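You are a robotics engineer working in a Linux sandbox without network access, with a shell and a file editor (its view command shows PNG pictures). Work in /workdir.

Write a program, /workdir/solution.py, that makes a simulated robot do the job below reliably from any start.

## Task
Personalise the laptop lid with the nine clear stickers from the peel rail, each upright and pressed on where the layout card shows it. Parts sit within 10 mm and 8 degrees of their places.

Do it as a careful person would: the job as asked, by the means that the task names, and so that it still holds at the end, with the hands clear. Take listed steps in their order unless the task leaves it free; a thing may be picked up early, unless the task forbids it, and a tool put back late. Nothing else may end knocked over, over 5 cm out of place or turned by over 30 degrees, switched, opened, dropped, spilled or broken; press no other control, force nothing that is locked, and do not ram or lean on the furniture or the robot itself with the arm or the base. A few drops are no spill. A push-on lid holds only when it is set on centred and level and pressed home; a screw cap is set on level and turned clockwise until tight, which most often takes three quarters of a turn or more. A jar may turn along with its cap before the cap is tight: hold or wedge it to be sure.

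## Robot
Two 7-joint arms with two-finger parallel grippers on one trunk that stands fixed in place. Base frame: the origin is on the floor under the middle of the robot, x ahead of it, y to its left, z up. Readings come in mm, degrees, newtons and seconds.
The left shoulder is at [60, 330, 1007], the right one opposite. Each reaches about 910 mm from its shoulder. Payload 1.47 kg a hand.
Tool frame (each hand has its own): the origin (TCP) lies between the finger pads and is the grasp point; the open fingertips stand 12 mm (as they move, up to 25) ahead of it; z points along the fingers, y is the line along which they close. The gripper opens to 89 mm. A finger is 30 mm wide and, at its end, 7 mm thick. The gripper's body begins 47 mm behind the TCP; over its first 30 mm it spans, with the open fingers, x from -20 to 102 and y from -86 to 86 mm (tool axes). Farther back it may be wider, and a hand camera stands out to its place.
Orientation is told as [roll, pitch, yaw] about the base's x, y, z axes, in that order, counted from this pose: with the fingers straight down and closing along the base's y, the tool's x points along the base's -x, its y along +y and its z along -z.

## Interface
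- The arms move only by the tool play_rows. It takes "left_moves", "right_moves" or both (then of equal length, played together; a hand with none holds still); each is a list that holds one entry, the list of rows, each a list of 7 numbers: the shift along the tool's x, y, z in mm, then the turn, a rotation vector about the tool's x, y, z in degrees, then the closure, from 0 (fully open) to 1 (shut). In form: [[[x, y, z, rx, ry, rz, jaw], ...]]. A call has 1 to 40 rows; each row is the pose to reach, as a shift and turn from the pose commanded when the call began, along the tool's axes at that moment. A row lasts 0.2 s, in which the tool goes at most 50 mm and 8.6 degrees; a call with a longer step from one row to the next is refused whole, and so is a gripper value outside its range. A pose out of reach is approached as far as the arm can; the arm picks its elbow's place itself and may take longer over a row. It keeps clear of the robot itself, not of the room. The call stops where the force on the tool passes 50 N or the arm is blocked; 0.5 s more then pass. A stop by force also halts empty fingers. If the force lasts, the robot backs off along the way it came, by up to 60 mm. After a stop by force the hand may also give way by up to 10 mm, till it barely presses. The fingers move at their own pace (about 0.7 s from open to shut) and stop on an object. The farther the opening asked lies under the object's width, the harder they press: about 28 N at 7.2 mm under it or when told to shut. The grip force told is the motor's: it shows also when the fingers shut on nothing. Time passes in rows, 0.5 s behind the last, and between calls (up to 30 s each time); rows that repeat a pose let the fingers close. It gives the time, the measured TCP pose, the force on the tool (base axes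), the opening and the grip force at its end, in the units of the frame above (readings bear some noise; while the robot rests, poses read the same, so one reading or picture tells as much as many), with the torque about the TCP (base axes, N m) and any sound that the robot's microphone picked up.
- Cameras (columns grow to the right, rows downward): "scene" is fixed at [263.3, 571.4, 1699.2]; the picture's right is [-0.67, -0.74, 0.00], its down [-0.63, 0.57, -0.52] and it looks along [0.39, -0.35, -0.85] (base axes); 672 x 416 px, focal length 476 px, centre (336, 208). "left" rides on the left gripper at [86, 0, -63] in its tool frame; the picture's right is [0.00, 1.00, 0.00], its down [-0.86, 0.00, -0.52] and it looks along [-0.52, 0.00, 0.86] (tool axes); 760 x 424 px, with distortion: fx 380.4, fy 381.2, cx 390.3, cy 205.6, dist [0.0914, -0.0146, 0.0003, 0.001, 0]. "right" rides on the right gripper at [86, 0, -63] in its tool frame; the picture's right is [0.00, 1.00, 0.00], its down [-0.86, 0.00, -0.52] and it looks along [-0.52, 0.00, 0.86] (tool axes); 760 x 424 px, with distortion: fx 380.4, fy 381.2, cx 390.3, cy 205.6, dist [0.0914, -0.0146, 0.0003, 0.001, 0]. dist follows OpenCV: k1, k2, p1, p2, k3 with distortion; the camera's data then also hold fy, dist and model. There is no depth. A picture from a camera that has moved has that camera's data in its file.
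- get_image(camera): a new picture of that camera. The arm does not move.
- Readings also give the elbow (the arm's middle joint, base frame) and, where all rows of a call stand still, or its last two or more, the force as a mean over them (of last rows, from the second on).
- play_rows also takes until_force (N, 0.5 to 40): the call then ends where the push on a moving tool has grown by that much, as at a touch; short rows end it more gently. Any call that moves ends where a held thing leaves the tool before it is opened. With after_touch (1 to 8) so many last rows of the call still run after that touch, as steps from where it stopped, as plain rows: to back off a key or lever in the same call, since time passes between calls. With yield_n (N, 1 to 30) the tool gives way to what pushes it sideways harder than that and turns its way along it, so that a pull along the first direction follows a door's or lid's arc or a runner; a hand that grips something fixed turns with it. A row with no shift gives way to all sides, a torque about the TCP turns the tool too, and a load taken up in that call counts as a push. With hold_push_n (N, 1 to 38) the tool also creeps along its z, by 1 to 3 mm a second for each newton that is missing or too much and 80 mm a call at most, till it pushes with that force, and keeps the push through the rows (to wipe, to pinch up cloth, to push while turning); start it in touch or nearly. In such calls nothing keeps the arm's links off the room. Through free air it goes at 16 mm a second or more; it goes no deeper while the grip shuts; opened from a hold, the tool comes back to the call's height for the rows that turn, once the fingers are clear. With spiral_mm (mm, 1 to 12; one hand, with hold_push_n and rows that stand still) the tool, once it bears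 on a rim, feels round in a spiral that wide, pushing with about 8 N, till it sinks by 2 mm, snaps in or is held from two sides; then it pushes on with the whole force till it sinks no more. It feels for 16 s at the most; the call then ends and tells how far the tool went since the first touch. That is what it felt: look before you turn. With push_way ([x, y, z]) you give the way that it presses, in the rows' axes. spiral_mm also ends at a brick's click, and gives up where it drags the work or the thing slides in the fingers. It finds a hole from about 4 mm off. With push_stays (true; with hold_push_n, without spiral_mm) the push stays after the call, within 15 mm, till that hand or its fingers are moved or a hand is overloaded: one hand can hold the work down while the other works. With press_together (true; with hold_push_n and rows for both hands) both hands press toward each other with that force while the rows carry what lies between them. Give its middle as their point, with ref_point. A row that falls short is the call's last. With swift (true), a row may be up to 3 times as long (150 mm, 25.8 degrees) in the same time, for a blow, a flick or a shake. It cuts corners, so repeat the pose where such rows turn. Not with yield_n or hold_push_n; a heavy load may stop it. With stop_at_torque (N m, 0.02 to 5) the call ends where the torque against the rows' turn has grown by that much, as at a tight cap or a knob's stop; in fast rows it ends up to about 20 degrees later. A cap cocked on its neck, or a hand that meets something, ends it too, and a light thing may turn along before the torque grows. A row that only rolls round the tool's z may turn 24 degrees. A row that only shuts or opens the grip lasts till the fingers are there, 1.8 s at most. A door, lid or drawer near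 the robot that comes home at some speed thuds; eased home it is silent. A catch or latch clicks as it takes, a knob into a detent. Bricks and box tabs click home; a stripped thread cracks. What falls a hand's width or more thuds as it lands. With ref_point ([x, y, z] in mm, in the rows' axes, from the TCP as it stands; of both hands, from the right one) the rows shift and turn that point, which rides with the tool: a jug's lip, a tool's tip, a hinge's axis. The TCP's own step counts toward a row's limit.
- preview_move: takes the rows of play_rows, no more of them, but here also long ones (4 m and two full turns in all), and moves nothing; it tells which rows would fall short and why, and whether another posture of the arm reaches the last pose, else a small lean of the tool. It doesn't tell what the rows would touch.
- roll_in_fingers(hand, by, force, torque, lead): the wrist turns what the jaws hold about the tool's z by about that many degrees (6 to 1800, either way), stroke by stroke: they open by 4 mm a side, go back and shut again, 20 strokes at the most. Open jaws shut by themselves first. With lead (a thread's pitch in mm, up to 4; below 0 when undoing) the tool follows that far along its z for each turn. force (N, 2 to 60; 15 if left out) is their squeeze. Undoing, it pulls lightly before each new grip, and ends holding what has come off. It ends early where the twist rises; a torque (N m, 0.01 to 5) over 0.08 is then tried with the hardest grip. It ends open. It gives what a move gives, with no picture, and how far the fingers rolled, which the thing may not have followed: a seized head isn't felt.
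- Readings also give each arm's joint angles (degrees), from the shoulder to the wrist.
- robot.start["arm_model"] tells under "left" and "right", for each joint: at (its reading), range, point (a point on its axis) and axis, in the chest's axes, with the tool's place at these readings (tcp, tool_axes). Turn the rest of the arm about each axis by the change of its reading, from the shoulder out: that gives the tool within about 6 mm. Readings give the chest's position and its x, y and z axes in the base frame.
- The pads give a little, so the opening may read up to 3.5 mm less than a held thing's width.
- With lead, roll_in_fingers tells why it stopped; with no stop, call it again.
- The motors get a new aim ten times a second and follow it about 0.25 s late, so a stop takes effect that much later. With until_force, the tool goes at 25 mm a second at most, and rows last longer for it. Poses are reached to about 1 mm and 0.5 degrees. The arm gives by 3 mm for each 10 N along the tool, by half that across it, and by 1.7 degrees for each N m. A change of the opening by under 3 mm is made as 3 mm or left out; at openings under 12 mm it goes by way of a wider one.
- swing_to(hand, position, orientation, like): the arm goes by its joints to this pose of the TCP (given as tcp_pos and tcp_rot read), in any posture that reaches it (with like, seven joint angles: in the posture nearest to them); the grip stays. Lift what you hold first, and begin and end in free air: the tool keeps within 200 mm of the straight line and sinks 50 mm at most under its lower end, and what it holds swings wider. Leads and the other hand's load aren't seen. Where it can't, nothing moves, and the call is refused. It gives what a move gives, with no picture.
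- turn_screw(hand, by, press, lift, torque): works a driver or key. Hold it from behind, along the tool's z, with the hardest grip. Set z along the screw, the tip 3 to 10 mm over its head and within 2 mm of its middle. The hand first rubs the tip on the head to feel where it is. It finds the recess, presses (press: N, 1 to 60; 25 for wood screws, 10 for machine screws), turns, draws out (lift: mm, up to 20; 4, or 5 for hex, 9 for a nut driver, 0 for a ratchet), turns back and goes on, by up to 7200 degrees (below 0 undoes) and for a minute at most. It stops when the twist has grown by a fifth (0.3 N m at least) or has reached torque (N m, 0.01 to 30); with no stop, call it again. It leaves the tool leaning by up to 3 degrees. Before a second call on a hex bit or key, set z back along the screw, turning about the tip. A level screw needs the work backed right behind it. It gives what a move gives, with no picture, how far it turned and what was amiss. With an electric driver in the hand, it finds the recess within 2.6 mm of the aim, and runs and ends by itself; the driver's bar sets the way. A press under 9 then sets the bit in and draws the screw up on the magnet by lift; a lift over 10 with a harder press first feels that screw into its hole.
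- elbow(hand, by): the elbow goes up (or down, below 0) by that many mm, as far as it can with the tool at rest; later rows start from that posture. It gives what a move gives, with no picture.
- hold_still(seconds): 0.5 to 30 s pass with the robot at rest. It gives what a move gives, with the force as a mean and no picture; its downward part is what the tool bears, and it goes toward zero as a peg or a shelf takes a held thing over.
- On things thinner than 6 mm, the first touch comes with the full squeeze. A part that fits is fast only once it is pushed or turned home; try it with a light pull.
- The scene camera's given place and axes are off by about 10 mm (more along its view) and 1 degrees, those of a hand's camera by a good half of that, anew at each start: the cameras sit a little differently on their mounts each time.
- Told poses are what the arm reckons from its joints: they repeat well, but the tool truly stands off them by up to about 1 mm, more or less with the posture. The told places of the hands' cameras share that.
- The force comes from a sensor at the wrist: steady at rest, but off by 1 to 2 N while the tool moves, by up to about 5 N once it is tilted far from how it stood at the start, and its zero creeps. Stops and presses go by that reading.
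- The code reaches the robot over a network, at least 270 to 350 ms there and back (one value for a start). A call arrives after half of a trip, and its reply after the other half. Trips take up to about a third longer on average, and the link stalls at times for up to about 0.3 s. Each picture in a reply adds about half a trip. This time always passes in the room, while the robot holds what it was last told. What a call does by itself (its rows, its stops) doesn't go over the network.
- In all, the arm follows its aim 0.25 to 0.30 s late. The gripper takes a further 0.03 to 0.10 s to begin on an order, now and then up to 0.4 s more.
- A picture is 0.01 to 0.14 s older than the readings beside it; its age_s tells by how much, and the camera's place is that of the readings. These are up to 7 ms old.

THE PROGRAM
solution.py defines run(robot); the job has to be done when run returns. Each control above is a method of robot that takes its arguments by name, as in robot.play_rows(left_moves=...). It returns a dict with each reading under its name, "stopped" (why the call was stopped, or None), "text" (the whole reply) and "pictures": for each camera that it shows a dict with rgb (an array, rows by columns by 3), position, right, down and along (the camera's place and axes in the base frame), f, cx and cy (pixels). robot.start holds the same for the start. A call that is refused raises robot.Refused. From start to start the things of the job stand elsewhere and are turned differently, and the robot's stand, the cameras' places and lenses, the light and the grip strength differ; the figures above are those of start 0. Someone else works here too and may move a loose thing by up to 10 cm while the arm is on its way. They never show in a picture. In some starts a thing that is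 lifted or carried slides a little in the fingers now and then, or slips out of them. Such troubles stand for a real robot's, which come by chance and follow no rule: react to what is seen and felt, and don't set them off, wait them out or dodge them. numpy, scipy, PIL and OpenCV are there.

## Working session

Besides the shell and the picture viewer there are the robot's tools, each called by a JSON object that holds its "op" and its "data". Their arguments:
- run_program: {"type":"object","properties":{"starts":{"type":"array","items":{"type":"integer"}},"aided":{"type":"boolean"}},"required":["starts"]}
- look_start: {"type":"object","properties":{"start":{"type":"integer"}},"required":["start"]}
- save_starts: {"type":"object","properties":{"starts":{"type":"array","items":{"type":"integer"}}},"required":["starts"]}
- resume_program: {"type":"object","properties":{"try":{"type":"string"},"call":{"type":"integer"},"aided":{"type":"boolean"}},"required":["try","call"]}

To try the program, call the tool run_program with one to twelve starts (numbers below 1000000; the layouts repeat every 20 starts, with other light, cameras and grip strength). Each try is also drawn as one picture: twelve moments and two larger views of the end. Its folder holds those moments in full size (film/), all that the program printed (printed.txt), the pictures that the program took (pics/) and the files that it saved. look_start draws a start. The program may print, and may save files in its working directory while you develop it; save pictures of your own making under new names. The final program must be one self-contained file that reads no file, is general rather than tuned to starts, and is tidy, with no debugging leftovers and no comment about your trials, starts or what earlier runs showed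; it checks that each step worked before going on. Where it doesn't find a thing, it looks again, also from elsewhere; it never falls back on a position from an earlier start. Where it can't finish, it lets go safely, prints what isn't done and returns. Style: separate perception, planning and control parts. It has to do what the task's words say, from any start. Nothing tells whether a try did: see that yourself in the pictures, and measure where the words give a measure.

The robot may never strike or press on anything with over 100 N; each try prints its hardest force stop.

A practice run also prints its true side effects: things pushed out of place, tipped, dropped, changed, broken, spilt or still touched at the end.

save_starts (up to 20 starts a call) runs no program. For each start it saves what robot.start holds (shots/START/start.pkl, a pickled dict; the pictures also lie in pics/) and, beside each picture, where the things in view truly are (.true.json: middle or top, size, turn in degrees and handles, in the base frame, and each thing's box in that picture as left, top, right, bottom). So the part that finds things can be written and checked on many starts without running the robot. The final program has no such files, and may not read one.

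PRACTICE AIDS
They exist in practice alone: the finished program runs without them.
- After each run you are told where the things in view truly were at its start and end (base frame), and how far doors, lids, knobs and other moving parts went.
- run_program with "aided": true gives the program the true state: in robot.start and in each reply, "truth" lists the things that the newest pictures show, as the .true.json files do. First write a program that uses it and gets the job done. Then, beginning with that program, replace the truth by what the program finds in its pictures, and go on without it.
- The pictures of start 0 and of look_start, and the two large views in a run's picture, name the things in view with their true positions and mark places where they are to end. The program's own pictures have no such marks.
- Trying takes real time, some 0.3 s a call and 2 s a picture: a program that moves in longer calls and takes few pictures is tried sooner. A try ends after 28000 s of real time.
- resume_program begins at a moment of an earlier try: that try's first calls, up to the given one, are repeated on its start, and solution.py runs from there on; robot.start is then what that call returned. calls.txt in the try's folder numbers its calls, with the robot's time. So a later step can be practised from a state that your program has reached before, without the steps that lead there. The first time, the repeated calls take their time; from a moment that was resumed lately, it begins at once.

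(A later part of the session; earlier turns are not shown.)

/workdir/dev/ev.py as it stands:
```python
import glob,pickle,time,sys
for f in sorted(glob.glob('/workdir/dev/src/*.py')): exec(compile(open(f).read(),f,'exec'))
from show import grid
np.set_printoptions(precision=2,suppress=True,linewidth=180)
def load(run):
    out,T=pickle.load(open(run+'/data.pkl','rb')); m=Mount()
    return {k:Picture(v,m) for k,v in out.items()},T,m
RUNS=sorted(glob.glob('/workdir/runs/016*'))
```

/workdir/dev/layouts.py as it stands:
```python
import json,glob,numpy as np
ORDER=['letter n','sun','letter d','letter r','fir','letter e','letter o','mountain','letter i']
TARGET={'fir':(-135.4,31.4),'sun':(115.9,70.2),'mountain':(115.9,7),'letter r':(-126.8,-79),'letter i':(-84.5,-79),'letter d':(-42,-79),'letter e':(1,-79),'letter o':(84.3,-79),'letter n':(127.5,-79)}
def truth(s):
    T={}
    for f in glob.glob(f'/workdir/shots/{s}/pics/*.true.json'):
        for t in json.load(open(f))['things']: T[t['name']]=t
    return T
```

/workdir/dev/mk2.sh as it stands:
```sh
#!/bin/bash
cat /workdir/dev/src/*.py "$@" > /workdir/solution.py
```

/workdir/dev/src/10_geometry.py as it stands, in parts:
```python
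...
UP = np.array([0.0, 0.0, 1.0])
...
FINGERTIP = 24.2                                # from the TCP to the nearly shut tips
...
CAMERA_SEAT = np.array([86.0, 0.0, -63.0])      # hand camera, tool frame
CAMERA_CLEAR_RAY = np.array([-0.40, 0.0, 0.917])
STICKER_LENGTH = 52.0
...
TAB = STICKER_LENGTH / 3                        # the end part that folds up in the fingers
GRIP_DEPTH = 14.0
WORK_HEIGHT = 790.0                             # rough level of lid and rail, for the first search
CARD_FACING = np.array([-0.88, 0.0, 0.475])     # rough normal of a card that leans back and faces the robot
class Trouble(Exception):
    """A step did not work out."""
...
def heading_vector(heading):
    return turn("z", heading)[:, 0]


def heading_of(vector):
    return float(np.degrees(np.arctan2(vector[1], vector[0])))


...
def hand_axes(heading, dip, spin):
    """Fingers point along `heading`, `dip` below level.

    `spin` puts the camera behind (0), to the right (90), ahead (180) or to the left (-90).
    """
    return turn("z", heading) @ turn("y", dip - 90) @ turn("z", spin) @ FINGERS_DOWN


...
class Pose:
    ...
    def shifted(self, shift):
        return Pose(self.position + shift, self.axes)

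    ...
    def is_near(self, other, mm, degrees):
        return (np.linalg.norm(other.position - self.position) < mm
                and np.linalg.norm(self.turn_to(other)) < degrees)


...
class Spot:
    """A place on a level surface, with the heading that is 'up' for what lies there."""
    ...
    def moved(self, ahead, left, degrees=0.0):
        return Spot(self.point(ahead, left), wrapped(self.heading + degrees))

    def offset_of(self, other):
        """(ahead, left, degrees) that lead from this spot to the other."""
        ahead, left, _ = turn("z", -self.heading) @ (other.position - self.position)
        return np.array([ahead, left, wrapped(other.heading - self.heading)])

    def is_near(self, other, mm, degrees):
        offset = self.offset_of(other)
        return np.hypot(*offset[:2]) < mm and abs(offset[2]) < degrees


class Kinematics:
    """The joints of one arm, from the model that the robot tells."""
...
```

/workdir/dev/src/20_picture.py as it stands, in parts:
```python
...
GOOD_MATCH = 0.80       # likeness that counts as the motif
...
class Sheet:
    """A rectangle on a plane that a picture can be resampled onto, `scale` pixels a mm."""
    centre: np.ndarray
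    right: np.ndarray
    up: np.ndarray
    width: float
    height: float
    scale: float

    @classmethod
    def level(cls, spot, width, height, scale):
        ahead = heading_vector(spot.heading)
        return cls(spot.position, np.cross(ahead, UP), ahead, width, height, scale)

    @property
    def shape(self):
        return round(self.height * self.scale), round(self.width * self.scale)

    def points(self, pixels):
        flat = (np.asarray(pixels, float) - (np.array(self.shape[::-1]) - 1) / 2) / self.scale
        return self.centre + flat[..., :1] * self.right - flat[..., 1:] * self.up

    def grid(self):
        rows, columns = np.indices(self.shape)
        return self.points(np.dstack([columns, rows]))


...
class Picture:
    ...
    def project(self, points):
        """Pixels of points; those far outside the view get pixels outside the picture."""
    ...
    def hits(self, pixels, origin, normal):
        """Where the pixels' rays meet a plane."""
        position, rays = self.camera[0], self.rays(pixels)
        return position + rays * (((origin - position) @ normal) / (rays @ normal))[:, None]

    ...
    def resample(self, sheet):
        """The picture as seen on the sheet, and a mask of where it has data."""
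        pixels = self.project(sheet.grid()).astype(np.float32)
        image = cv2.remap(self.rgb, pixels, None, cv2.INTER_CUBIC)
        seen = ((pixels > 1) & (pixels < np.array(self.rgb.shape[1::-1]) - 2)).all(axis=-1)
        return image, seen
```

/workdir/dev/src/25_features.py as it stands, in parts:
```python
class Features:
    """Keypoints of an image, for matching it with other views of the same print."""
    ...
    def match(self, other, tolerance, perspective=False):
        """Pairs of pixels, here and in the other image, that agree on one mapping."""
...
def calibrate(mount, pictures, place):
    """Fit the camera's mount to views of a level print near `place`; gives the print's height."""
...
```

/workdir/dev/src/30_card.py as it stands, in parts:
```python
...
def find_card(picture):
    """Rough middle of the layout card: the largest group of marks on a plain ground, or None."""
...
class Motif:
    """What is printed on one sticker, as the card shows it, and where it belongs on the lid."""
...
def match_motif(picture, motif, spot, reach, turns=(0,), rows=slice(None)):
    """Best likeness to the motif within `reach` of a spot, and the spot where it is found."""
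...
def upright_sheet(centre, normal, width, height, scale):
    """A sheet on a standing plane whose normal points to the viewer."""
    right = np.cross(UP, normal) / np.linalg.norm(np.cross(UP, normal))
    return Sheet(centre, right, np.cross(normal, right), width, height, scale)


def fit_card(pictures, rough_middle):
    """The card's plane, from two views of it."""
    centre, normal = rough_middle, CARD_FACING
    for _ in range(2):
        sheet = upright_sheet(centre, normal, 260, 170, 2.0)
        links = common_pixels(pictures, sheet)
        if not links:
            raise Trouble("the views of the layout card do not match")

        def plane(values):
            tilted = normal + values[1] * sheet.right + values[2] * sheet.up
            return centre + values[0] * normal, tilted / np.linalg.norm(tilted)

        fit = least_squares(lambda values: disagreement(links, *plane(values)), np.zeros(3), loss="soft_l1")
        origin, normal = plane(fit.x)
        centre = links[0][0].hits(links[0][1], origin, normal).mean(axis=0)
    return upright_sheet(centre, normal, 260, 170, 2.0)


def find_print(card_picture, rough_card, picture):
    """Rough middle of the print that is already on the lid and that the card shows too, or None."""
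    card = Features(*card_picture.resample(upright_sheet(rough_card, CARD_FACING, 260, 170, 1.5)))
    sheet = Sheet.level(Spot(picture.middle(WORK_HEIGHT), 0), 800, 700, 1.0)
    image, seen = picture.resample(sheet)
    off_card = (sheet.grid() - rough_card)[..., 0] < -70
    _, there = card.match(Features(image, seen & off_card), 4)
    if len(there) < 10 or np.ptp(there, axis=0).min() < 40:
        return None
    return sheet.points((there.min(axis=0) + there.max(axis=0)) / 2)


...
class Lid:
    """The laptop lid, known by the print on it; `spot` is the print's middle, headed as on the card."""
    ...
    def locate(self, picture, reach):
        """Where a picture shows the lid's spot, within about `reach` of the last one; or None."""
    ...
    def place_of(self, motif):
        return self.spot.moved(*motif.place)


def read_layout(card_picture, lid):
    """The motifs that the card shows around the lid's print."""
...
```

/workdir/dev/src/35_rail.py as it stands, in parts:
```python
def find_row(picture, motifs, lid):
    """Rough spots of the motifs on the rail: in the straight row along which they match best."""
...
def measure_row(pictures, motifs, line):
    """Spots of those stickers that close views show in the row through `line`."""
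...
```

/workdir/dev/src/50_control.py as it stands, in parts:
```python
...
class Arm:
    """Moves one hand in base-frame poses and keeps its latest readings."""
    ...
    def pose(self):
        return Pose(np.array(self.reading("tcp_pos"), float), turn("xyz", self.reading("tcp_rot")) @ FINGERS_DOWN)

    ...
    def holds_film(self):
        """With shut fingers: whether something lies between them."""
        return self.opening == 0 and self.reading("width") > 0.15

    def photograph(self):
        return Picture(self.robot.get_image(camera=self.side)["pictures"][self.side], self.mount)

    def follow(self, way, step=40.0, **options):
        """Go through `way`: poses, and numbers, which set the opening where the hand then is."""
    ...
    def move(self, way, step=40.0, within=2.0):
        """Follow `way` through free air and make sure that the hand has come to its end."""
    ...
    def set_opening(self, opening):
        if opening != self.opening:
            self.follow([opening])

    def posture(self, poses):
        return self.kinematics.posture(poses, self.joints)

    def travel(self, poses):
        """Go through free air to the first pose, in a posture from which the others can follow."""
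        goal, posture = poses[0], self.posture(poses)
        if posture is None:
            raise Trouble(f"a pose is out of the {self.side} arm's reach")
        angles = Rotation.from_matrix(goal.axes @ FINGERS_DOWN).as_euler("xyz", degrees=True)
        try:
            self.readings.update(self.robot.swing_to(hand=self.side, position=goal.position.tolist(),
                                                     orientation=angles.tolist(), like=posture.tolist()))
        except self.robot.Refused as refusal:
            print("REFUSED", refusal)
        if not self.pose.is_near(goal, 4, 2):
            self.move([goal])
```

```bash
cd /workdir/dev; cat > src/40_plan.py <<'E'


# ----------------------------------------------------------------------------
# Planning
# ----------------------------------------------------------------------------

PICK_DIP = 30.0
LAY_DIPS = (90, 86, 95, 82, 78, 72, 66)
RIGHT_ARM_REST = Pose(np.array([300.0, -600.0, 1080.0]), hand_axes(-85, 90, 0))
MEETING_PLACE = np.array([430.0, 0.0, 1020.0])

# First looks over the table: point looked at, distance, heading of the hand.
CARD_SEARCH = (([740, 310], 520, 0), ([740, 450], 560, 15), ([760, 80], 560, -10), ([720, -200], 560, -30))
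RAIL_SEARCH = (([610, -130], 450, -20), ([640, -230], 540, -30), ([520, -80], 540, -20), ([650, 150], 560, 0))

# Views of the print on the lid: distance, dip, spin, how far off the middle of the picture.
LID_VIEWS = ((300, 80, 25, 0.0), (250, 75, 90, 0.4), (170, 85, 90, -0.5),
             (260, 62, 180, 0.0), (180, 65, 180, 0.4), (210, 75, 250, 0.5))


def view_of(target, distance, axes, aside=0.0):
    """The pose from which the hand's camera sees the target past the fingers."""
    return Pose(target - axes @ (CAMERA_SEAT + distance * (CAMERA_CLEAR_RAY + [0, aside, 0])), axes)


def views_of(target, distance, heading, dip, spin, aside=0.0):
    """That pose and stand-ins for it, for the case that it is out of reach."""
    return [view_of(target, distance + lean * 2, hand_axes(heading, dip - lean, spin + more), aside)
            for lean in (0, 10, 20, 30) for more in (0, 12, 25)]


def rail_views(line, left_end, right_end):
    """Choices of poses for close views of a row that reaches so far to the left and right of `line`."""
    middle, quarter = (left_end + right_end) / 2, (left_end - right_end) / 4
    return [views_of(line.point(0, middle + quarter), 250, line.heading, 90, 10),
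            views_of(line.point(0, middle - quarter), 270, line.heading - 25, 85, 25),
            views_of(line.point(0, middle - 1.5 * quarter), 300, line.heading - 60, 65, 25)]


def fold_of(sticker):
    """Where the tab at the near end of a sticker folds up."""
    return sticker.moved(TAB - STICKER_LENGTH / 2, 0)


def pinch_pose(fold, dip, spin):
    """The hand's pose when it holds the tab that rises from this fold."""
    axes = hand_axes(fold.heading, dip, spin)
    return Pose(fold.position - axes[:, 2] * (TAB - GRIP_DEPTH + FINGERTIP), axes)


class Peel:
    """The way to pinch the end of a sticker that overhangs the rail, and to peel it off."""

    def __init__(self, sticker, spin):
        self.grip = grip = pinch_pose(fold_of(sticker), PICK_DIP, spin)
        along, ahead = grip.axes[:, 2], heading_vector(sticker.heading)
        self.ready = grip.shifted(35 * UP - 45 * along)
        self.entry = self.ready.shifted(50 * UP)
        self.approach = [grip.shifted(-back * along) for back in (30, 15)] + [grip] * 3
        self.lift = [grip.shifted(up * UP + on * ahead) for up, on in ((5, 0), (15, 3), (40, 10), (80, 10), (115, -10))]
        self.key_poses = [self.entry, grip, self.lift[-1]]


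class HandOver:
    """The hands face each other with the sticker on edge between them, so that it cannot droop."""

    def __init__(self):
        reach = STICKER_LENGTH / 2 - GRIP_DEPTH + FINGERTIP
        across = np.array([0.0, 1.0, 0.0])
        self.give = Pose(MEETING_PLACE - reach * across, hand_axes(90, 0, 180))
        self.take = Pose(MEETING_PLACE + reach * across, hand_axes(-90, 0, 180))
        self.give_back, self.take_back = self.give.shifted(-90 * across), self.take.shifted(90 * across)


@dataclass
class Hold:
    """How a sticker sits in the left hand: the hand's spin, and whether it is held by its upper end."""
    spin: float
    by_top: bool

    def lying(self, place):
        """The sticker's spot, headed from the held end to the free end."""
        return place.moved(0, 0, 180 * self.by_top)

    @property
    def free_rows(self):
        """The rows of the motif that the fingers leave in view."""
        half = round(STICKER_LENGTH * Motif.SCALE / 2)
        return slice(half, None) if self.by_top else slice(half)


class LayDown:
    """The way to roll a sticker down from its free end, so that no part of it is dragged over the lid."""

    def __init__(self, place, hold, dip, lid):
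        fold = fold_of(hold.lying(place))
        self.ahead = ahead = heading_vector(fold.heading)
        down = pinch_pose(fold, dip, hold.spin)
        arc = []
        for share in np.linspace(0.8, 0, 8):
            slopes = np.radians([share * dip, (2 * share + 1) * dip / 3])
            arc.append(down.shifted((TAB * (2 - np.cos(slopes).sum()) + 3 * share) * ahead
                                    + TAB * np.sin(slopes).sum() * UP))
        self.outlook = view_of(lid.position, 270, down.axes)
        self.hover = down.shifted(90 * UP + 30 * ahead)
        self.roll = [arc[0].shifted(gap * (UP + ahead)) for gap in (8, 8, 4)] + arc + [down.shifted(4 * UP)]
        self.key_poses = [self.outlook, self.hover, arc[0], down, down.shifted(-30 * ahead)]

    def rub_down(self, place):
        """Poses of the shut fingertips: the middle of the sticker, then strokes over its whole face."""
        axes, end, side = self.hover.axes, STICKER_LENGTH / 2 - 4, 4
        stops = ((0, 0), (end, 0), (end, side), (-end, side), (-end, -side), (end, -side))
        return [Pose(place.point(*stop) - FINGERTIP * axes[:, 2], axes) for stop in stops]


def plan_lay_down(kinematics, place, hold, lid):
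    """The steepest way to lay the sticker that the arm can reach, or None."""
    ways = (LayDown(place, hold, dip, lid) for dip in LAY_DIPS)
    return next((way for way in ways if kinematics.posture(way.key_poses) is not None), None)


def plan_fetch(left, right, sticker, place, lid):
    """Which arm peels the sticker, with what spin, and how the left hand then holds it."""
    for side, kinematics in (("left", left), ("right", right)):
        for spin in (90, -90):
            hold = Hold(spin, False) if side == "left" else Hold(-spin, True)
            if (kinematics.posture(Peel(sticker, spin).key_poses) is not None
                    and plan_lay_down(left, place, hold, lid) is not None):
                return side, spin, hold
    raise Trouble("neither hand can reach it")
E
cat > src/60_task.py <<'E'


STICKER_COUNT = 9
ATTEMPTS = 4
PINCH_OPENING = 30.0
RELEASE_OPENING = 16.0
TACK_FORCE = 6.0
RUB_FORCE = 15.0


class Job:
    def __init__(self, robot):
        readings = dict(robot.start)
        self.left, self.right = Arm(robot, "left", readings), Arm(robot, "right", readings)
        self.lid = None
        self.motifs = []
        self.on_rail = {}

    # Looking

    def look(self, choices):
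        self.left.travel([self.left.first_reachable(choices)])
        return self.left.photograph()

    def study_lid_and_card(self):
        """Find the card and the lid, calibrate the camera over the lid, and read the layout."""
        trouble = Trouble("no layout card was found")
        for attempt, (point, distance, heading) in enumerate(2 * CARD_SEARCH):
            overview = self.look(views_of(np.r_[point, WORK_HEIGHT], distance, heading, 85, 15))
            card = find_card(overview)
            if card is not None:
                try:
                    return self.read_card(overview, card, 270 + 15 * attempt)
                except Trouble as error:
                    trouble = error
        raise trouble

    def read_card(self, overview, rough_card, distance):
        sides = [self.look(views_of(rough_card, distance + 20, heading, 68, 10)) for heading in (-22, 22)]
        card = fit_card(sides, rough_card)
        middle = overview.hits([overview.project(rough_card)], card.centre, card.normal)[0]
        front = self.look(views_of(middle, distance, heading_of(-card.normal), 60, 0))

        rough_print = find_print(front, card, overview)
        if rough_print is None:
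            rough_print = find_print(front, card, self.look(views_of(np.r_[middle[:2] - [250, 0], WORK_HEIGHT], 560, 0, 90, 15)))
        if rough_print is None:
            raise Trouble("the lid that the card shows was not found")
        views = [self.look(views_of(rough_print, reach, 0, dip, spin, aside)) for reach, dip, spin, aside in LID_VIEWS]
        height = calibrate(self.left.mount, views, rough_print)
        self.lid = Lid(views[3], np.r_[rough_print[:2], height], front, fit_card(sides + [front], middle))
        self.motifs = read_layout(front, self.lid)
        if len(self.motifs) != STICKER_COUNT:
            raise Trouble(f"{len(self.motifs)} stickers were read off the card")

    def survey_rail(self, motifs):
        """Find the stickers on the rail; the last look's findings stand if some stay unseen."""
        self.on_rail = {}
        for point, distance, heading in RAIL_SEARCH:
            rough = find_row(self.look(views_of(np.r_[point, WORK_HEIGHT], distance, heading, 85, 20)), motifs, self.lid)
            if not rough:
                continue
            line = next(iter(rough.values()))
            lefts = [line.offset_of(spot)[1] for spot in rough.values()]
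            try:
                found = measure_row([self.look(choices) for choices in rail_views(line, max(lefts), min(lefts))], motifs, line)
            except Trouble:
                continue
            self.on_rail = max(found, self.on_rail, key=len)
            if len(found) == len(motifs):
                return

    def track_lid(self, picture):
        """Take over the lid's place from a picture; tells whether the picture showed it."""
        spot = self.lid.locate(picture, 120)
        if spot is not None and not spot.is_near(self.lid.spot, 1.5, 0.7):
            self.lid.spot = spot
        return spot is not None

    # Fetching

    def peel(self, arm, motif, spin):
        """Pinch the sticker and lift it off the rail, after a last look at where it lies."""
        sticker = self.on_rail[motif]
        way = Peel(sticker, spin)
        if arm is self.right:
            self.left.travel([self.left.first_reachable(views_of(sticker.position, 340, sticker.heading - 75, 60, 10))])
        arm.set_opening(PINCH_OPENING)
        arm.travel(way.key_poses)
        arm.move([way.ready])
        score, seen = match_motif(self.left.photograph(), motif, sticker, 12)
        if score < GOOD_MATCH or not seen.is_near(sticker, 4, 1):
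            arm.move([way.entry])
            self.on_rail = {}
            raise Trouble("it no longer lies where it was seen")
        arm.move(way.approach)
        arm.move([0] + way.lift)
        if not arm.holds_film():
            self.on_rail = {}
            raise Trouble("the fingers missed it")

    def hand_over(self):
        way = HandOver()
        self.left.set_opening(PINCH_OPENING + 10)
        self.left.travel([way.take_back, way.take])
        self.right.travel([way.give_back, way.give])
        self.right.move([way.give])
        self.left.move([way.take, way.take, 0])
        if not self.left.holds_film():
            raise Trouble("the left hand missed it")
        self.right.move([PINCH_OPENING, way.give_back], step=15)
        self.right.travel([RIGHT_ARM_REST])

    def fetch(self, motif):
        side, spin, hold = plan_fetch(self.left.kinematics, self.right.kinematics, self.on_rail[motif],
                                      self.lid.place_of(motif), self.lid.spot)
        if side == "left":
            self.peel(self.left, motif, spin)
        else:
            self.peel(self.right, motif, spin)
            self.hand_over()
        del self.on_rail[motif]
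        return hold

    # Placing

    def lay(self, motif, hold):
        arm = self.left
        way = plan_lay_down(arm.kinematics, self.lid.place_of(motif), hold, self.lid.spot)
        arm.travel(way.key_poses)
        self.track_lid(arm.photograph())
        place = self.lid.place_of(motif)
        way = plan_lay_down(arm.kinematics, place, hold, self.lid.spot)
        arm.move([way.hover])
        self.track_lid(arm.photograph())
        arm.move(way.roll)
        arm.follow([arm.pose] * 6, hold_push_n=TACK_FORCE)
        score, seen = match_motif(arm.photograph(), motif, place, 15, range(-9, 10, 3), hold.free_rows)
        print("## laid", round(score, 2), place.offset_of(seen).round(1))
        self.release(way)
        return way

    def release(self, way):
        """Open with the tips on the lid and stroke the tab down off the finger that it sticks to."""
        arm = self.left
        arm.follow([RELEASE_OPENING] + [arm.pose.shifted(-back * way.ahead) for back in (2, 4, 4)], hold_push_n=TACK_FORCE)
        arm.follow([arm.pose.shifted(-22 * way.ahead)], step=3, hold_push_n=TACK_FORCE)
        arm.follow([arm.pose.shifted(15 * UP - 5 * way.ahead)], step=8)
        arm.follow([0])

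    def rub_down(self, motif, way):
        arm = self.left
        middle, *strokes = way.rub_down(self.lid.place_of(motif))
        arm.move([middle.shifted(15 * UP), middle.shifted(4 * UP)], step=15)
        arm.follow([arm.pose] * 6, hold_push_n=RUB_FORCE)
        sunk = arm.pose.position - middle.position
        arm.follow([stroke.shifted(sunk[2] * UP) for stroke in strokes], step=5, hold_push_n=RUB_FORCE)
        arm.move([arm.pose.shifted(15 * UP), way.hover], step=30)

    def check(self, motif):
        picture = self.left.photograph()
        self.track_lid(picture)
        place = self.lid.place_of(motif)
        score, seen = match_motif(picture, motif, place, 15, range(-12, 13, 3))
        print("## check", round(score, 2), place.offset_of(seen).round(1))

    def do(self):
        self.right.travel([RIGHT_ARM_REST])
        self.study_lid_and_card()
        self.survey_rail(self.motifs)
        for motif in sorted(self.on_rail, key=lambda motif: self.on_rail[motif].position[1]):
            hold = self.fetch(motif)
            way = self.lay(motif, hold)
            self.rub_down(motif, way)
            self.check(motif)
            self.left.move([way.outlook])


def run(robot):
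    try:
        Job(robot).do()
    except Trouble as trouble:
        print("Not done:", trouble)
E
python - <<'E'
p='/workdir/dev/src/50_control.py'; s=open(p).read()
s=s.replace('''    def posture(self, poses):
        return self.kinematics.posture(poses, self.joints)
''','''    def first_reachable(self, poses):
        return next((pose for pose in poses if self.kinematics.posture([pose]) is not None), poses[-1])
''').replace("poses[0], self.posture(poses)","poses[0], self.kinematics.posture(poses, self.joints)")
open(p,'w').write(s)
p='/workdir/dev/src/20_picture.py'; s=open(p).read()
s=s.replace('''    @property
    def shape(self):''','''    @property
    def normal(self):
        return np.cross(self.right, self.up)

    @property
    def shape(self):''')
open(p,'w').write(s)
p='/workdir/dev/src/30_card.py'; s=open(p).read()
s=s.replace('''def find_print(card_picture, rough_card, picture):''','''def find_print(card_picture, card, picture):''')
s=s.replace('''    card = Features(*card_picture.resample(upright_sheet(rough_card, CARD_FACING, 260, 170, 1.5)))
''','')
s=s.replace("(sheet.grid() - rough_card)[..., 0] < -70","(sheet.grid() - card.centre)[..., 0] < -80")
s=s.replace("card.match(Features(image, seen & off_card), 4)","Features(*card_picture.resample(card)).match(Features(image, seen & off_card), 4)")
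s=s.replace("from two views of it","from views of it")
open(p,'w').write(s)
E
cat > spy.py <<'E'


# ---- development logging (not part of the final program)
import functools, time as _time, traceback, pickle as _pickle
_TARGET={'fir':(-135.4,31.4),'sun':(115.9,70.2),'mountain':(115.9,7),'letter r':(-126.8,-79),'letter i':(-84.5,-79),'letter d':(-42,-79),'letter e':(1,-79),'letter o':(84.3,-79),'letter n':(127.5,-79)}
_T={}; _N=[0]; _JOB=[None]
np.set_printoptions(precision=1,suppress=True,linewidth=200)
def _name(m): return min(_TARGET,key=lambda k:np.hypot(_TARGET[k][0]+22+m.place[1],_TARGET[k][1]-20.5-m.place[0]))
def _state(k):
    t=_T.get(f'clear {k} sticker'); lap=_T.get('laptop')
    if not t or not lap: return ''
    goal=Spot(np.array(lap['centre'],float),lap['yaw']-90).moved(_TARGET[k][1],-_TARGET[k][0])
    return f"[{k}: off {goal.offset_of(Spot(np.array(t['centre'],float),t['yaw']+90))} tilt {t['tilt']} z {t['foot_top_z']}]"
class _Spy:
    def __init__(self,robot): self._r=robot; self.start=robot.start; self.Refused=robot.Refused; self._take(robot.start)
    def _take(self,r): _T.update({t['name']:t for t in r.get('truth',[])})
    def __getattr__(self,n):
        def call(**k):
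            _N[0]+=1
            r=getattr(self._r,n)(**k); self._take(r)
            if r.get('stopped'): print('##   STOP call',_N[0],n,r['stopped'])
            return r
        return call
def _wrap(cls,n):
    f=getattr(cls,n)
    def g(self,*a,**k):
        _JOB[0]=self
        for x in a:
            if isinstance(x,Motif): self._m=_name(x)
        try: return f(self,*a,**k)
        except Trouble as e: print('##   TROUBLE in',n,e); raise
        finally:
            rd=self.left.readings
            print('##',n,'call',_N[0],'t',rd['clock'],'w',rd['left_width'],rd['right_width'],_state(self._m) if hasattr(self,'_m') else '',flush=True)
            if n=='read_card' and self.lid is not None:
                print('##   lid',self.lid.spot.position,round(self.lid.spot.heading,1),'mount',self.left.mount.error,len(self.motifs))
                try: _pickle.dump((self.left.mount.error,self.lid.spot.position,self.lid.spot.heading,[vars(m) for m in self.motifs]),open('state.pkl','wb'))
                except Exception as e: print(e)
            if n=='survey_rail':
                for m,s in self.on_rail.items():
                    t=_T.get(f'clear {_name(m)} sticker')
                    print('##   ',_name(m),s.position,round(s.heading,1),Spot(np.array(t['centre'],float),t['yaw']+90).offset_of(s) if t else '')
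    setattr(cls,n,g)
for _n in ('read_card','survey_rail','peel','hand_over','lay','release','rub_down','inspect'):
    if hasattr(Job,_n): _wrap(Job,_n)
_run=run
def run(robot):
    try: _run(_Spy(robot))
    except Exception: print('## CRASH',traceback.format_exc())
    for k in _TARGET: print('## END',_state(k))
    print('\n'*3000)
E
./mk2.sh spy.py; cat > t9.py <<'E'
from ev import *
from layouts import *
import collections
st=pickle.load(open('/workdir/shots/0/start.pkl','rb')); L=Kinematics(st,'left'); R=Kinematics(st,'right')
h=HandOver(); print(L.posture([h.take_back,h.take]),R.posture([h.give_back,h.give]))
for s in range(20):
    T=truth(s); t=time.time()
    rail=Spot(np.array(T['sticker peel rail']['centre'])*[1,1,0]+810*UP,T['sticker peel rail']['yaw']+90)
    lap=Spot(np.array(T['laptop']['centre'])*[1,1,0]+777.5*UP,T['laptop']['yaw']-90); lid=lap.moved(20.5,22); o=[]
    for i,k in enumerate(ORDER):
        place=lap.moved(TARGET[k][1],-TARGET[k][0])
        try:
            side,spin,hold=plan_fetch(L,R,rail.moved(-38,200-50*i),place,lid); w=plan_lay_down(L,place,hold,lid)
            o.append(f"{side[0]}{'+' if spin>0 else '-'}{np.degrees(np.arctan2(-w.hover.axes[2,2],w.hover.axes[:,2]@w.ahead)):.0f}")
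        except Trouble as e: o.append('NONE')
    print(s,lap.position[:2],rail.position[:2],' '.join(o),round(time.time()-t))
E
python t9.py
```

```text
[   8.82   -0.04  -16.39  141.7    84.03   94.71 -141.91] [   8.8    -0.01  -16.37  141.66   84.01   94.73 -141.9 ]
0 [645. 335.] [ 628. -111.] l+90 l+90 l+90 l+90 l+90 l+90 l+90 l+90 l+90 3
1 [695. 285.] [ 693. -179.] l+90 l+82 l+90 l+90 l+90 l+90 l+90 r+90 r+90 3
2 [645. 235.] [ 611. -207.] l+90 l+90 l+90 l+90 l+90 l+90 l+90 l+90 r+90 2
3 [695. 335.] [ 638. -166.] l+90 l+82 l+90 l+90 l+90 l+90 l+90 l+90 l+90 3
4 [645. 185.] [ 574. -244.] l+90 l+86 l+90 l+90 l+90 l+90 l+90 l+90 r+90 3
5 [645. 335.] [ 601. -110.] l+90 l+90 l+90 l+90 l+90 l+90 l+90 l+90 l+90 2
6 [695. 285.] [ 631. -185.] l+90 l+82 l+90 l+90 l+90 l+90 r+90 r+90 r+90 4
7 [695. 335.] [ 639. -130.] l+90 l+82 l+90 l+90 l+90 l+90 l+90 l+90 r+90 3
8 [645. 335.] [ 520. -136.] l+90 l+90 l+90 l+90 l+90 l+90 l+90 l+90 l+90 2
9 [596. 273.] [ 581. -212.] l+90 l+90 l+90 l+90 l+90 l+90 l+90 l+90 r+90 3
10 [695. 285.] [ 648. -166.] l+90 l+82 l+90 l+90 l+90 l+90 l+90 l+90 r+90 3
11 [645. 335.] [ 573. -146.] l+90 l+90 l+90 l+90 l+90 l+90 l+90 l+90 r+90 3
12 [645. 285.] [ 616. -150.] l+90 l+90 l+90 l+90 l+90 l+90 l+90 l+90 l+90 2
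13 [695. 335.] [ 625. -164.] l+90 l+82 l+90 l+90 l+90 l+90 l+90 l+90 r+90 3
14 [695. 285.] [ 653. -177.] l+90 l+82 l+90 l+90 l+90 l+90 r+90 r+90 r+90 3
15 [695. 335.] [ 625. -155.] l+90 l+82 l+90 l+90 l+90 l+90 l+90 l+90 l+90 3
16 [695. 235.] [ 664. -229.] l+90 l+78 l+90 l+90 l+90 l+90 l+90 r+90 r+90 4
17 [645. 335.] [ 565. -144.] l+90 l+90 l+90 l+90 l+90 l+90 l+90 l+90 l+90 2
18 [695. 285.] [ 618. -213.] l+90 l+82 l+90 l+90 l+90 l+90 l+90 l+90 r+90 3
19 [695. 335.] [ 613. -117.] l+90 l+82 l+90 l+90 l+90 l+90 l+90 l+90 l+90 3
```

{"op": "run_program", "data": {"starts": [0,6,9,16], "aided": true}}

```text
start 0: the program ran to its end; ended at 324 s after 155 calls; force stops 0; side effects: none; picture: runs/018_start0/film.png
truly, at the start (base frame, mm): laptop middle [645.0, 335.0, 753.0], turned 90.0 degrees; clear letter n sticker middle [603.0, 90.0, 810.0], turned -93.0 degrees; clear sun sticker middle [600.0, 41.0, 810.0], turned -93.0 degrees; clear letter d sticker middle [597.0, -9.0, 810.0], turned -93.0 degrees; clear letter r sticker middle [594.0, -59.0, 810.0], turned -93.0 degrees; clear fir sticker middle [591.0, -109.0, 810.0], turned -93.0 degrees; clear letter e sticker middle [588.0, -159.0, 810.0], turned -93.0 degrees; clear letter o sticker middle [585.0, -209.0, 810.0], turned -93.0 degrees; clear mountain sticker middle [582.0, -259.0, 810.0], turned -93.0 degrees; clear letter i sticker middle [579.0, -309.0, 810.0], turned -93.0 degrees; sticker peel rail middle [628.0, -111.0, 775.0], turned -93.0 degrees
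truly, at the end (base frame, mm): laptop middle [645.0, 335.0, 753.0], turned 90.0 degrees; clear letter n sticker middle [603.0, 90.0, 810.0], turned -93.0 degrees; clear sun sticker middle [600.0, 41.0, 810.0], turned -93.0 degrees; clear letter d sticker middle [597.0, -9.0, 810.0], turned -93.0 degrees; clear letter r sticker middle [594.0, -59.0, 810.0], turned -93.0 degrees; clear fir sticker middle [679.0, 471.0, 778.0], turned -90.0 degrees; clear letter e sticker middle [566.0, 335.0, 778.0], turned -90.0 degrees; clear letter o sticker middle [572.0, 252.0, 778.0], turned -92.0 degrees; clear mountain sticker middle [656.0, 220.0, 778.0], turned -91.0 degrees; clear letter i sticker middle [576.0, 419.0, 778.0], turned -90.0 degrees; sticker peel rail middle [628.0, -111.0, 775.0], turned -93.0 degrees; printer power button middle [826.0, 36.0, 913.0], slid to -0.0 (shut 0.0, open 2.0); printer copy button middle [844.0, 14.0, 913.0], slid to -0.0 (shut 0.0, open 2.0); backing of the hello sticker middle [772.0, -160.0, 740.0], turned -77.0 degrees; clear hello sticker middle [774.0, -169.0, 740.0], turned -77.0 degrees; printer scan button middle [861.0, -8.0, 913.0], slid to -0.0 (shut 0.0, open 2.0)
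truly, parts that move: laptop lid turns from 0 (shut) to 100 (open) degrees: -0 at the start, -0 to -0 on the way, -0 at the end; printer power button slides from 0 (shut) to 2 (open) mm: -0 at the start, -0 to -0 on the way, -0 at the end; printer tray extension slides from 0 (shut) to 82 (open) mm: 0 at the start, 0 to 0 on the way, 0 at the end; printer paper flap turns from 0 (shut) to 90 (open) degrees: 90 at the start, 90 to 90 on the way, 90 at the end; printer copy button slides from 0 (shut) to 2 (open) mm: -0 at the start, -0 to -0 on the way, -0 at the end; printer scan button slides from 0 (shut) to 2 (open) mm: -0 at the start, -0 to -0 on the way, -0 at the end; printer test button slides from 0 (shut) to 2 (open) mm: -0 at the start, -0 to -0 on the way, -0 at the end; printer stop button slides from 0 (shut) to 2 (open) mm: -0 at the start, -0 to -0 on the way, -0 at the end

start 6: the program ran to its end; ended at 391 s after 151 calls; force stops 0; side effects: none; picture: runs/018_start6/film.png
truly, at the start (base frame, mm): laptop middle [695.0, 285.0, 753.0], turned 90.0 degrees; clear letter n sticker middle [561.0, 6.0, 810.0], turned -81.0 degrees; clear sun sticker middle [569.0, -43.0, 810.0], turned -81.0 degrees; clear letter d sticker middle [577.0, -93.0, 810.0], turned -81.0 degrees; clear letter r sticker middle [586.0, -142.0, 810.0], turned -81.0 degrees; clear fir sticker middle [594.0, -191.0, 810.0], turned -81.0 degrees; clear letter e sticker middle [602.0, -241.0, 810.0], turned -81.0 degrees; clear letter o sticker middle [610.0, -290.0, 810.0], turned -81.0 degrees; clear mountain sticker middle [618.0, -339.0, 810.0], turned -81.0 degrees; clear letter i sticker middle [627.0, -389.0, 810.0], turned -81.0 degrees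; sticker peel rail middle [631.0, -185.0, 775.0], turned -81.0 degrees; laptop lid middle [696.0, 285.0, 772.0], turned to -0.0 degrees (shut 0.0, open 100.0); motorbike sticker middle [716.0, 307.0, 778.0], turned -81.0 degrees
truly, at the end (base frame, mm): laptop middle [695.0, 285.0, 753.0], turned 90.0 degrees; clear letter n sticker middle [561.0, 6.0, 810.0], turned -81.0 degrees; clear sun sticker middle [569.0, -43.0, 810.0], turned -81.0 degrees; clear letter d sticker middle [577.0, -93.0, 810.0], turned -81.0 degrees; clear letter r sticker middle [586.0, -142.0, 810.0], turned -81.0 degrees; clear fir sticker middle [594.0, -191.0, 810.0], turned -81.0 degrees; clear letter e sticker middle [602.0, -241.0, 810.0], turned -81.0 degrees; clear letter o sticker middle [610.0, -290.0, 810.0], turned -81.0 degrees; clear mountain sticker middle [700.0, 167.0, 778.0], turned -90.0 degrees; laptop lid middle [696.0, 285.0, 772.0], turned to -0.0 degrees (shut 0.0, open 100.0); motorbike sticker middle [716.0, 307.0, 778.0], turned -81.0 degrees; backing paper scrap middle [911.0, 207.0, 740.0], its own corners [[863.0, 199.0, 740.0], [883.0, 177.0, 740.0], [916.0, 171.0, 740.0], [927.0, 249.0, 740.0]], 100% lying open; printer paper flap middle [940.0, 126.0, 763.0], turned to 90.0 degrees (shut 0.0, open 90.0); printer tray extension middle [944.0, 144.0, 766.0], slid to 0.0 (shut 0.0, open 82.0); layout card middle [940.0, 390.0, 829.0], turned -90.0 degrees; sticker peel rail middle [631.0, -185.0, 775.0], turned -81.0 degrees
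truly, parts that move: laptop lid turns from 0 (shut) to 100 (open) degrees: -0 at the start, -0 to -0 on the way, -0 at the end; printer tray extension slides from 0 (shut) to 82 (open) mm: 0 at the start, 0 to 0 on the way, 0 at the end; printer paper flap turns from 0 (shut) to 90 (open) degrees: 90 at the start, 90 to 90 on the way, 90 at the end; printer power button slides from 0 (shut) to 2 (open) mm: -0 at the start, -0 to -0 on the way, -0 at the end; printer copy button slides from 0 (shut) to 2 (open) mm: -0 at the start, -0 to -0 on the way, -0 at the end; printer scan button slides from 0 (shut) to 2 (open) mm: -0 at the start, -0 to -0 on the way, -0 at the end

start 9: the program ran to its end; ended at 135 s after 45 calls; force stops 0; side effects: cut i is still touched; picture: runs/018_start9/film.png
truly, at the start (base frame, mm): laptop middle [596.0, 273.0, 753.0], turned -89.0 degrees; clear letter n sticker middle [578.0, -8.0, 810.0], turned -100.0 degrees; clear sun sticker middle [569.0, -57.0, 810.0], turned -100.0 degrees; clear letter d sticker middle [561.0, -107.0, 810.0], turned -100.0 degrees; clear letter r sticker middle [552.0, -156.0, 810.0], turned -100.0 degrees; clear fir sticker middle [544.0, -205.0, 810.0], turned -100.0 degrees; clear letter e sticker middle [535.0, -255.0, 810.0], turned -100.0 degrees; clear letter o sticker middle [527.0, -304.0, 810.0], turned -100.0 degrees; clear mountain sticker middle [518.0, -353.0, 810.0], turned -100.0 degrees; clear letter i sticker middle [510.0, -402.0, 810.0], turned -100.0 degrees; sticker peel rail middle [581.0, -212.0, 775.0], turned -100.0 degrees; motorbike sticker middle [576.0, 250.0, 778.0], turned 100.0 degrees; laptop lid middle [595.0, 273.0, 772.0],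 turned to -0.0 degrees (shut 0.0, open 100.0)
truly, at the end (base frame, mm): laptop middle [596.0, 273.0, 753.0], turned -89.0 degrees; clear letter n sticker middle [578.0, -8.0, 810.0], turned -100.0 degrees; clear sun sticker middle [569.0, -57.0, 810.0], turned -100.0 degrees; clear letter d sticker middle [561.0, -107.0, 810.0], turned -100.0 degrees; clear letter r sticker middle [552.0, -156.0, 810.0], turned -100.0 degrees; clear fir sticker middle [544.0, -205.0, 810.0], turned -100.0 degrees; clear letter e sticker middle [535.0, -255.0, 810.0], turned -100.0 degrees; clear letter o sticker middle [527.0, -304.0, 810.0], turned -100.0 degrees; clear mountain sticker middle [518.0, -353.0, 810.0], turned -100.0 degrees; clear letter i sticker middle [530.0, 213.0, 947.0], turned 121.0 degrees; motorbike sticker middle [576.0, 250.0, 778.0], turned 100.0 degrees; laptop lid middle [595.0, 273.0, 772.0], turned to -0.0 degrees (shut 0.0, open 100.0); backing paper scrap middle [861.0, 207.0, 740.0], its own corners [[813.0, 199.0, 740.0], [833.0, 177.0, 740.0], [866.0, 171.0, 740.0], [877.0, 249.0, 740.0]], 100% lying open; printer tray extension middle [894.0, 144.0, 766.0], slid to 0.0 (shut 0.0, open 82.0); printer paper flap middle [890.0, 126.0, 763.0], turned to 90.0 degrees (shut 0.0, open 90.0); layout card middle [890.0, 390.0, 829.0], turned -90.0 degrees
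truly, parts that move: laptop lid turns from 0 (shut) to 100 (open) degrees: -0 at the start, -0 to -0 on the way, -0 at the end; printer tray extension slides from 0 (shut) to 82 (open) mm: 0 at the start, 0 to 0 on the way, 0 at the end; printer paper flap turns from 0 (shut) to 90 (open) degrees: 90 at the start, 90 to 90 on the way, 90 at the end; printer power button slides from 0 (shut) to 2 (open) mm: -0 at the start, -0 to -0 on the way, -0 at the end; printer copy button slides from 0 (shut) to 2 (open) mm: -0 at the start, -0 to -0 on the way, -0 at the end; printer scan button slides from 0 (shut) to 2 (open) mm: -0 at the start, -0 to -0 on the way, -0 at the end; printer test button slides from 0 (shut) to 2 (open) mm: -0 at the start, -0 to -0 on the way, -0 at the end

start 16: the program ran to its end; ended at 584 s after 262 calls; force stops 0; side effects: none; picture: runs/018_start16/film.png
truly, at the start (base frame, mm): laptop middle [695.0, 235.0, 753.0], turned 90.0 degrees; clear letter n sticker middle [650.0, -26.0, 810.0], turned -96.0 degrees; clear sun sticker middle [644.0, -76.0, 810.0], turned -96.0 degrees; clear letter d sticker middle [638.0, -126.0, 810.0], turned -96.0 degrees; clear letter r sticker middle [633.0, -175.0, 810.0], turned -96.0 degrees; clear fir sticker middle [627.0, -225.0, 810.0], turned -96.0 degrees; clear letter e sticker middle [621.0, -275.0, 810.0], turned -96.0 degrees; clear letter o sticker middle [616.0, -324.0, 810.0], turned -96.0 degrees; clear mountain sticker middle [610.0, -374.0, 810.0], turned -96.0 degrees; clear letter i sticker middle [604.0, -424.0, 810.0], turned -96.0 degrees; sticker peel rail middle [664.0, -229.0, 775.0], turned -96.0 degrees
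truly, at the end (base frame, mm): laptop middle [695.0, 235.0, 753.0], turned 90.0 degrees; clear letter n sticker middle [621.0, 109.0, 778.0], turned -91.0 degrees; clear sun sticker middle [752.0, 122.0, 778.0], turned -90.0 degrees; clear letter d sticker middle [617.0, 279.0, 778.0], turned -90.0 degrees; clear letter r sticker middle [627.0, 362.0, 778.0], turned -90.0 degrees; clear fir sticker middle [729.0, 371.0, 778.0], turned -89.0 degrees; clear letter e sticker middle [618.0, 237.0, 778.0], turned -90.0 degrees; clear letter o sticker middle [619.0, 154.0, 778.0], turned -90.0 degrees; clear mountain sticker middle [695.0, 120.0, 778.0], turned -90.0 degrees; clear letter i sticker middle [613.0, 321.0, 778.0], turned -90.0 degrees; motorbike sticker middle [716.0, 257.0, 778.0], turned -81.0 degrees; laptop lid middle [696.0, 235.0, 772.0], turned to -0.0 degrees (shut 0.0, open 100.0); backing paper scrap middle [911.0, 157.0, 740.0], its own corners [[863.0, 149.0, 740.0], [883.0, 127.0, 740.0], [916.0, 121.0, 740.0], [927.0, 199.0, 740.0]], 100% lying open; layout card middle [976.0, 340.0, 829.0], turned -89.0 degrees; printer tray extension middle [944.0, 94.0, 766.0], slid to 0.0 (shut 0.0, open 82.0); printer paper flap middle [940.0, 76.0, 763.0], turned to 90.0 degrees (shut 0.0, open 90.0)
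truly, parts that move: laptop lid turns from 0 (shut) to 100 (open) degrees: -0 at the start, -0 to -0 on the way, -0 at the end; printer tray extension slides from 0 (shut) to 82 (open) mm: 0 at the start, 0 to 0 on the way, 0 at the end; printer paper flap turns from 0 (shut) to 90 (open) degrees: 90 at the start, 90 to 90 on the way, 90 at the end; printer power button slides from 0 (shut) to 2 (open) mm: -0 at the start, -0 to -0 on the way, -0 at the end; printer copy button slides from 0 (shut) to 2 (open) mm: -0 at the start, -0 to -0 on the way, -0 at the end; printer scan button slides from 0 (shut) to 2 (open) mm: -0 at the start, -0 to -0 on the way, -0 at the end; printer test button slides from 0 (shut) to 2 (open) mm: -0 at the start, -0 to -0 on the way, -0 at the end
```

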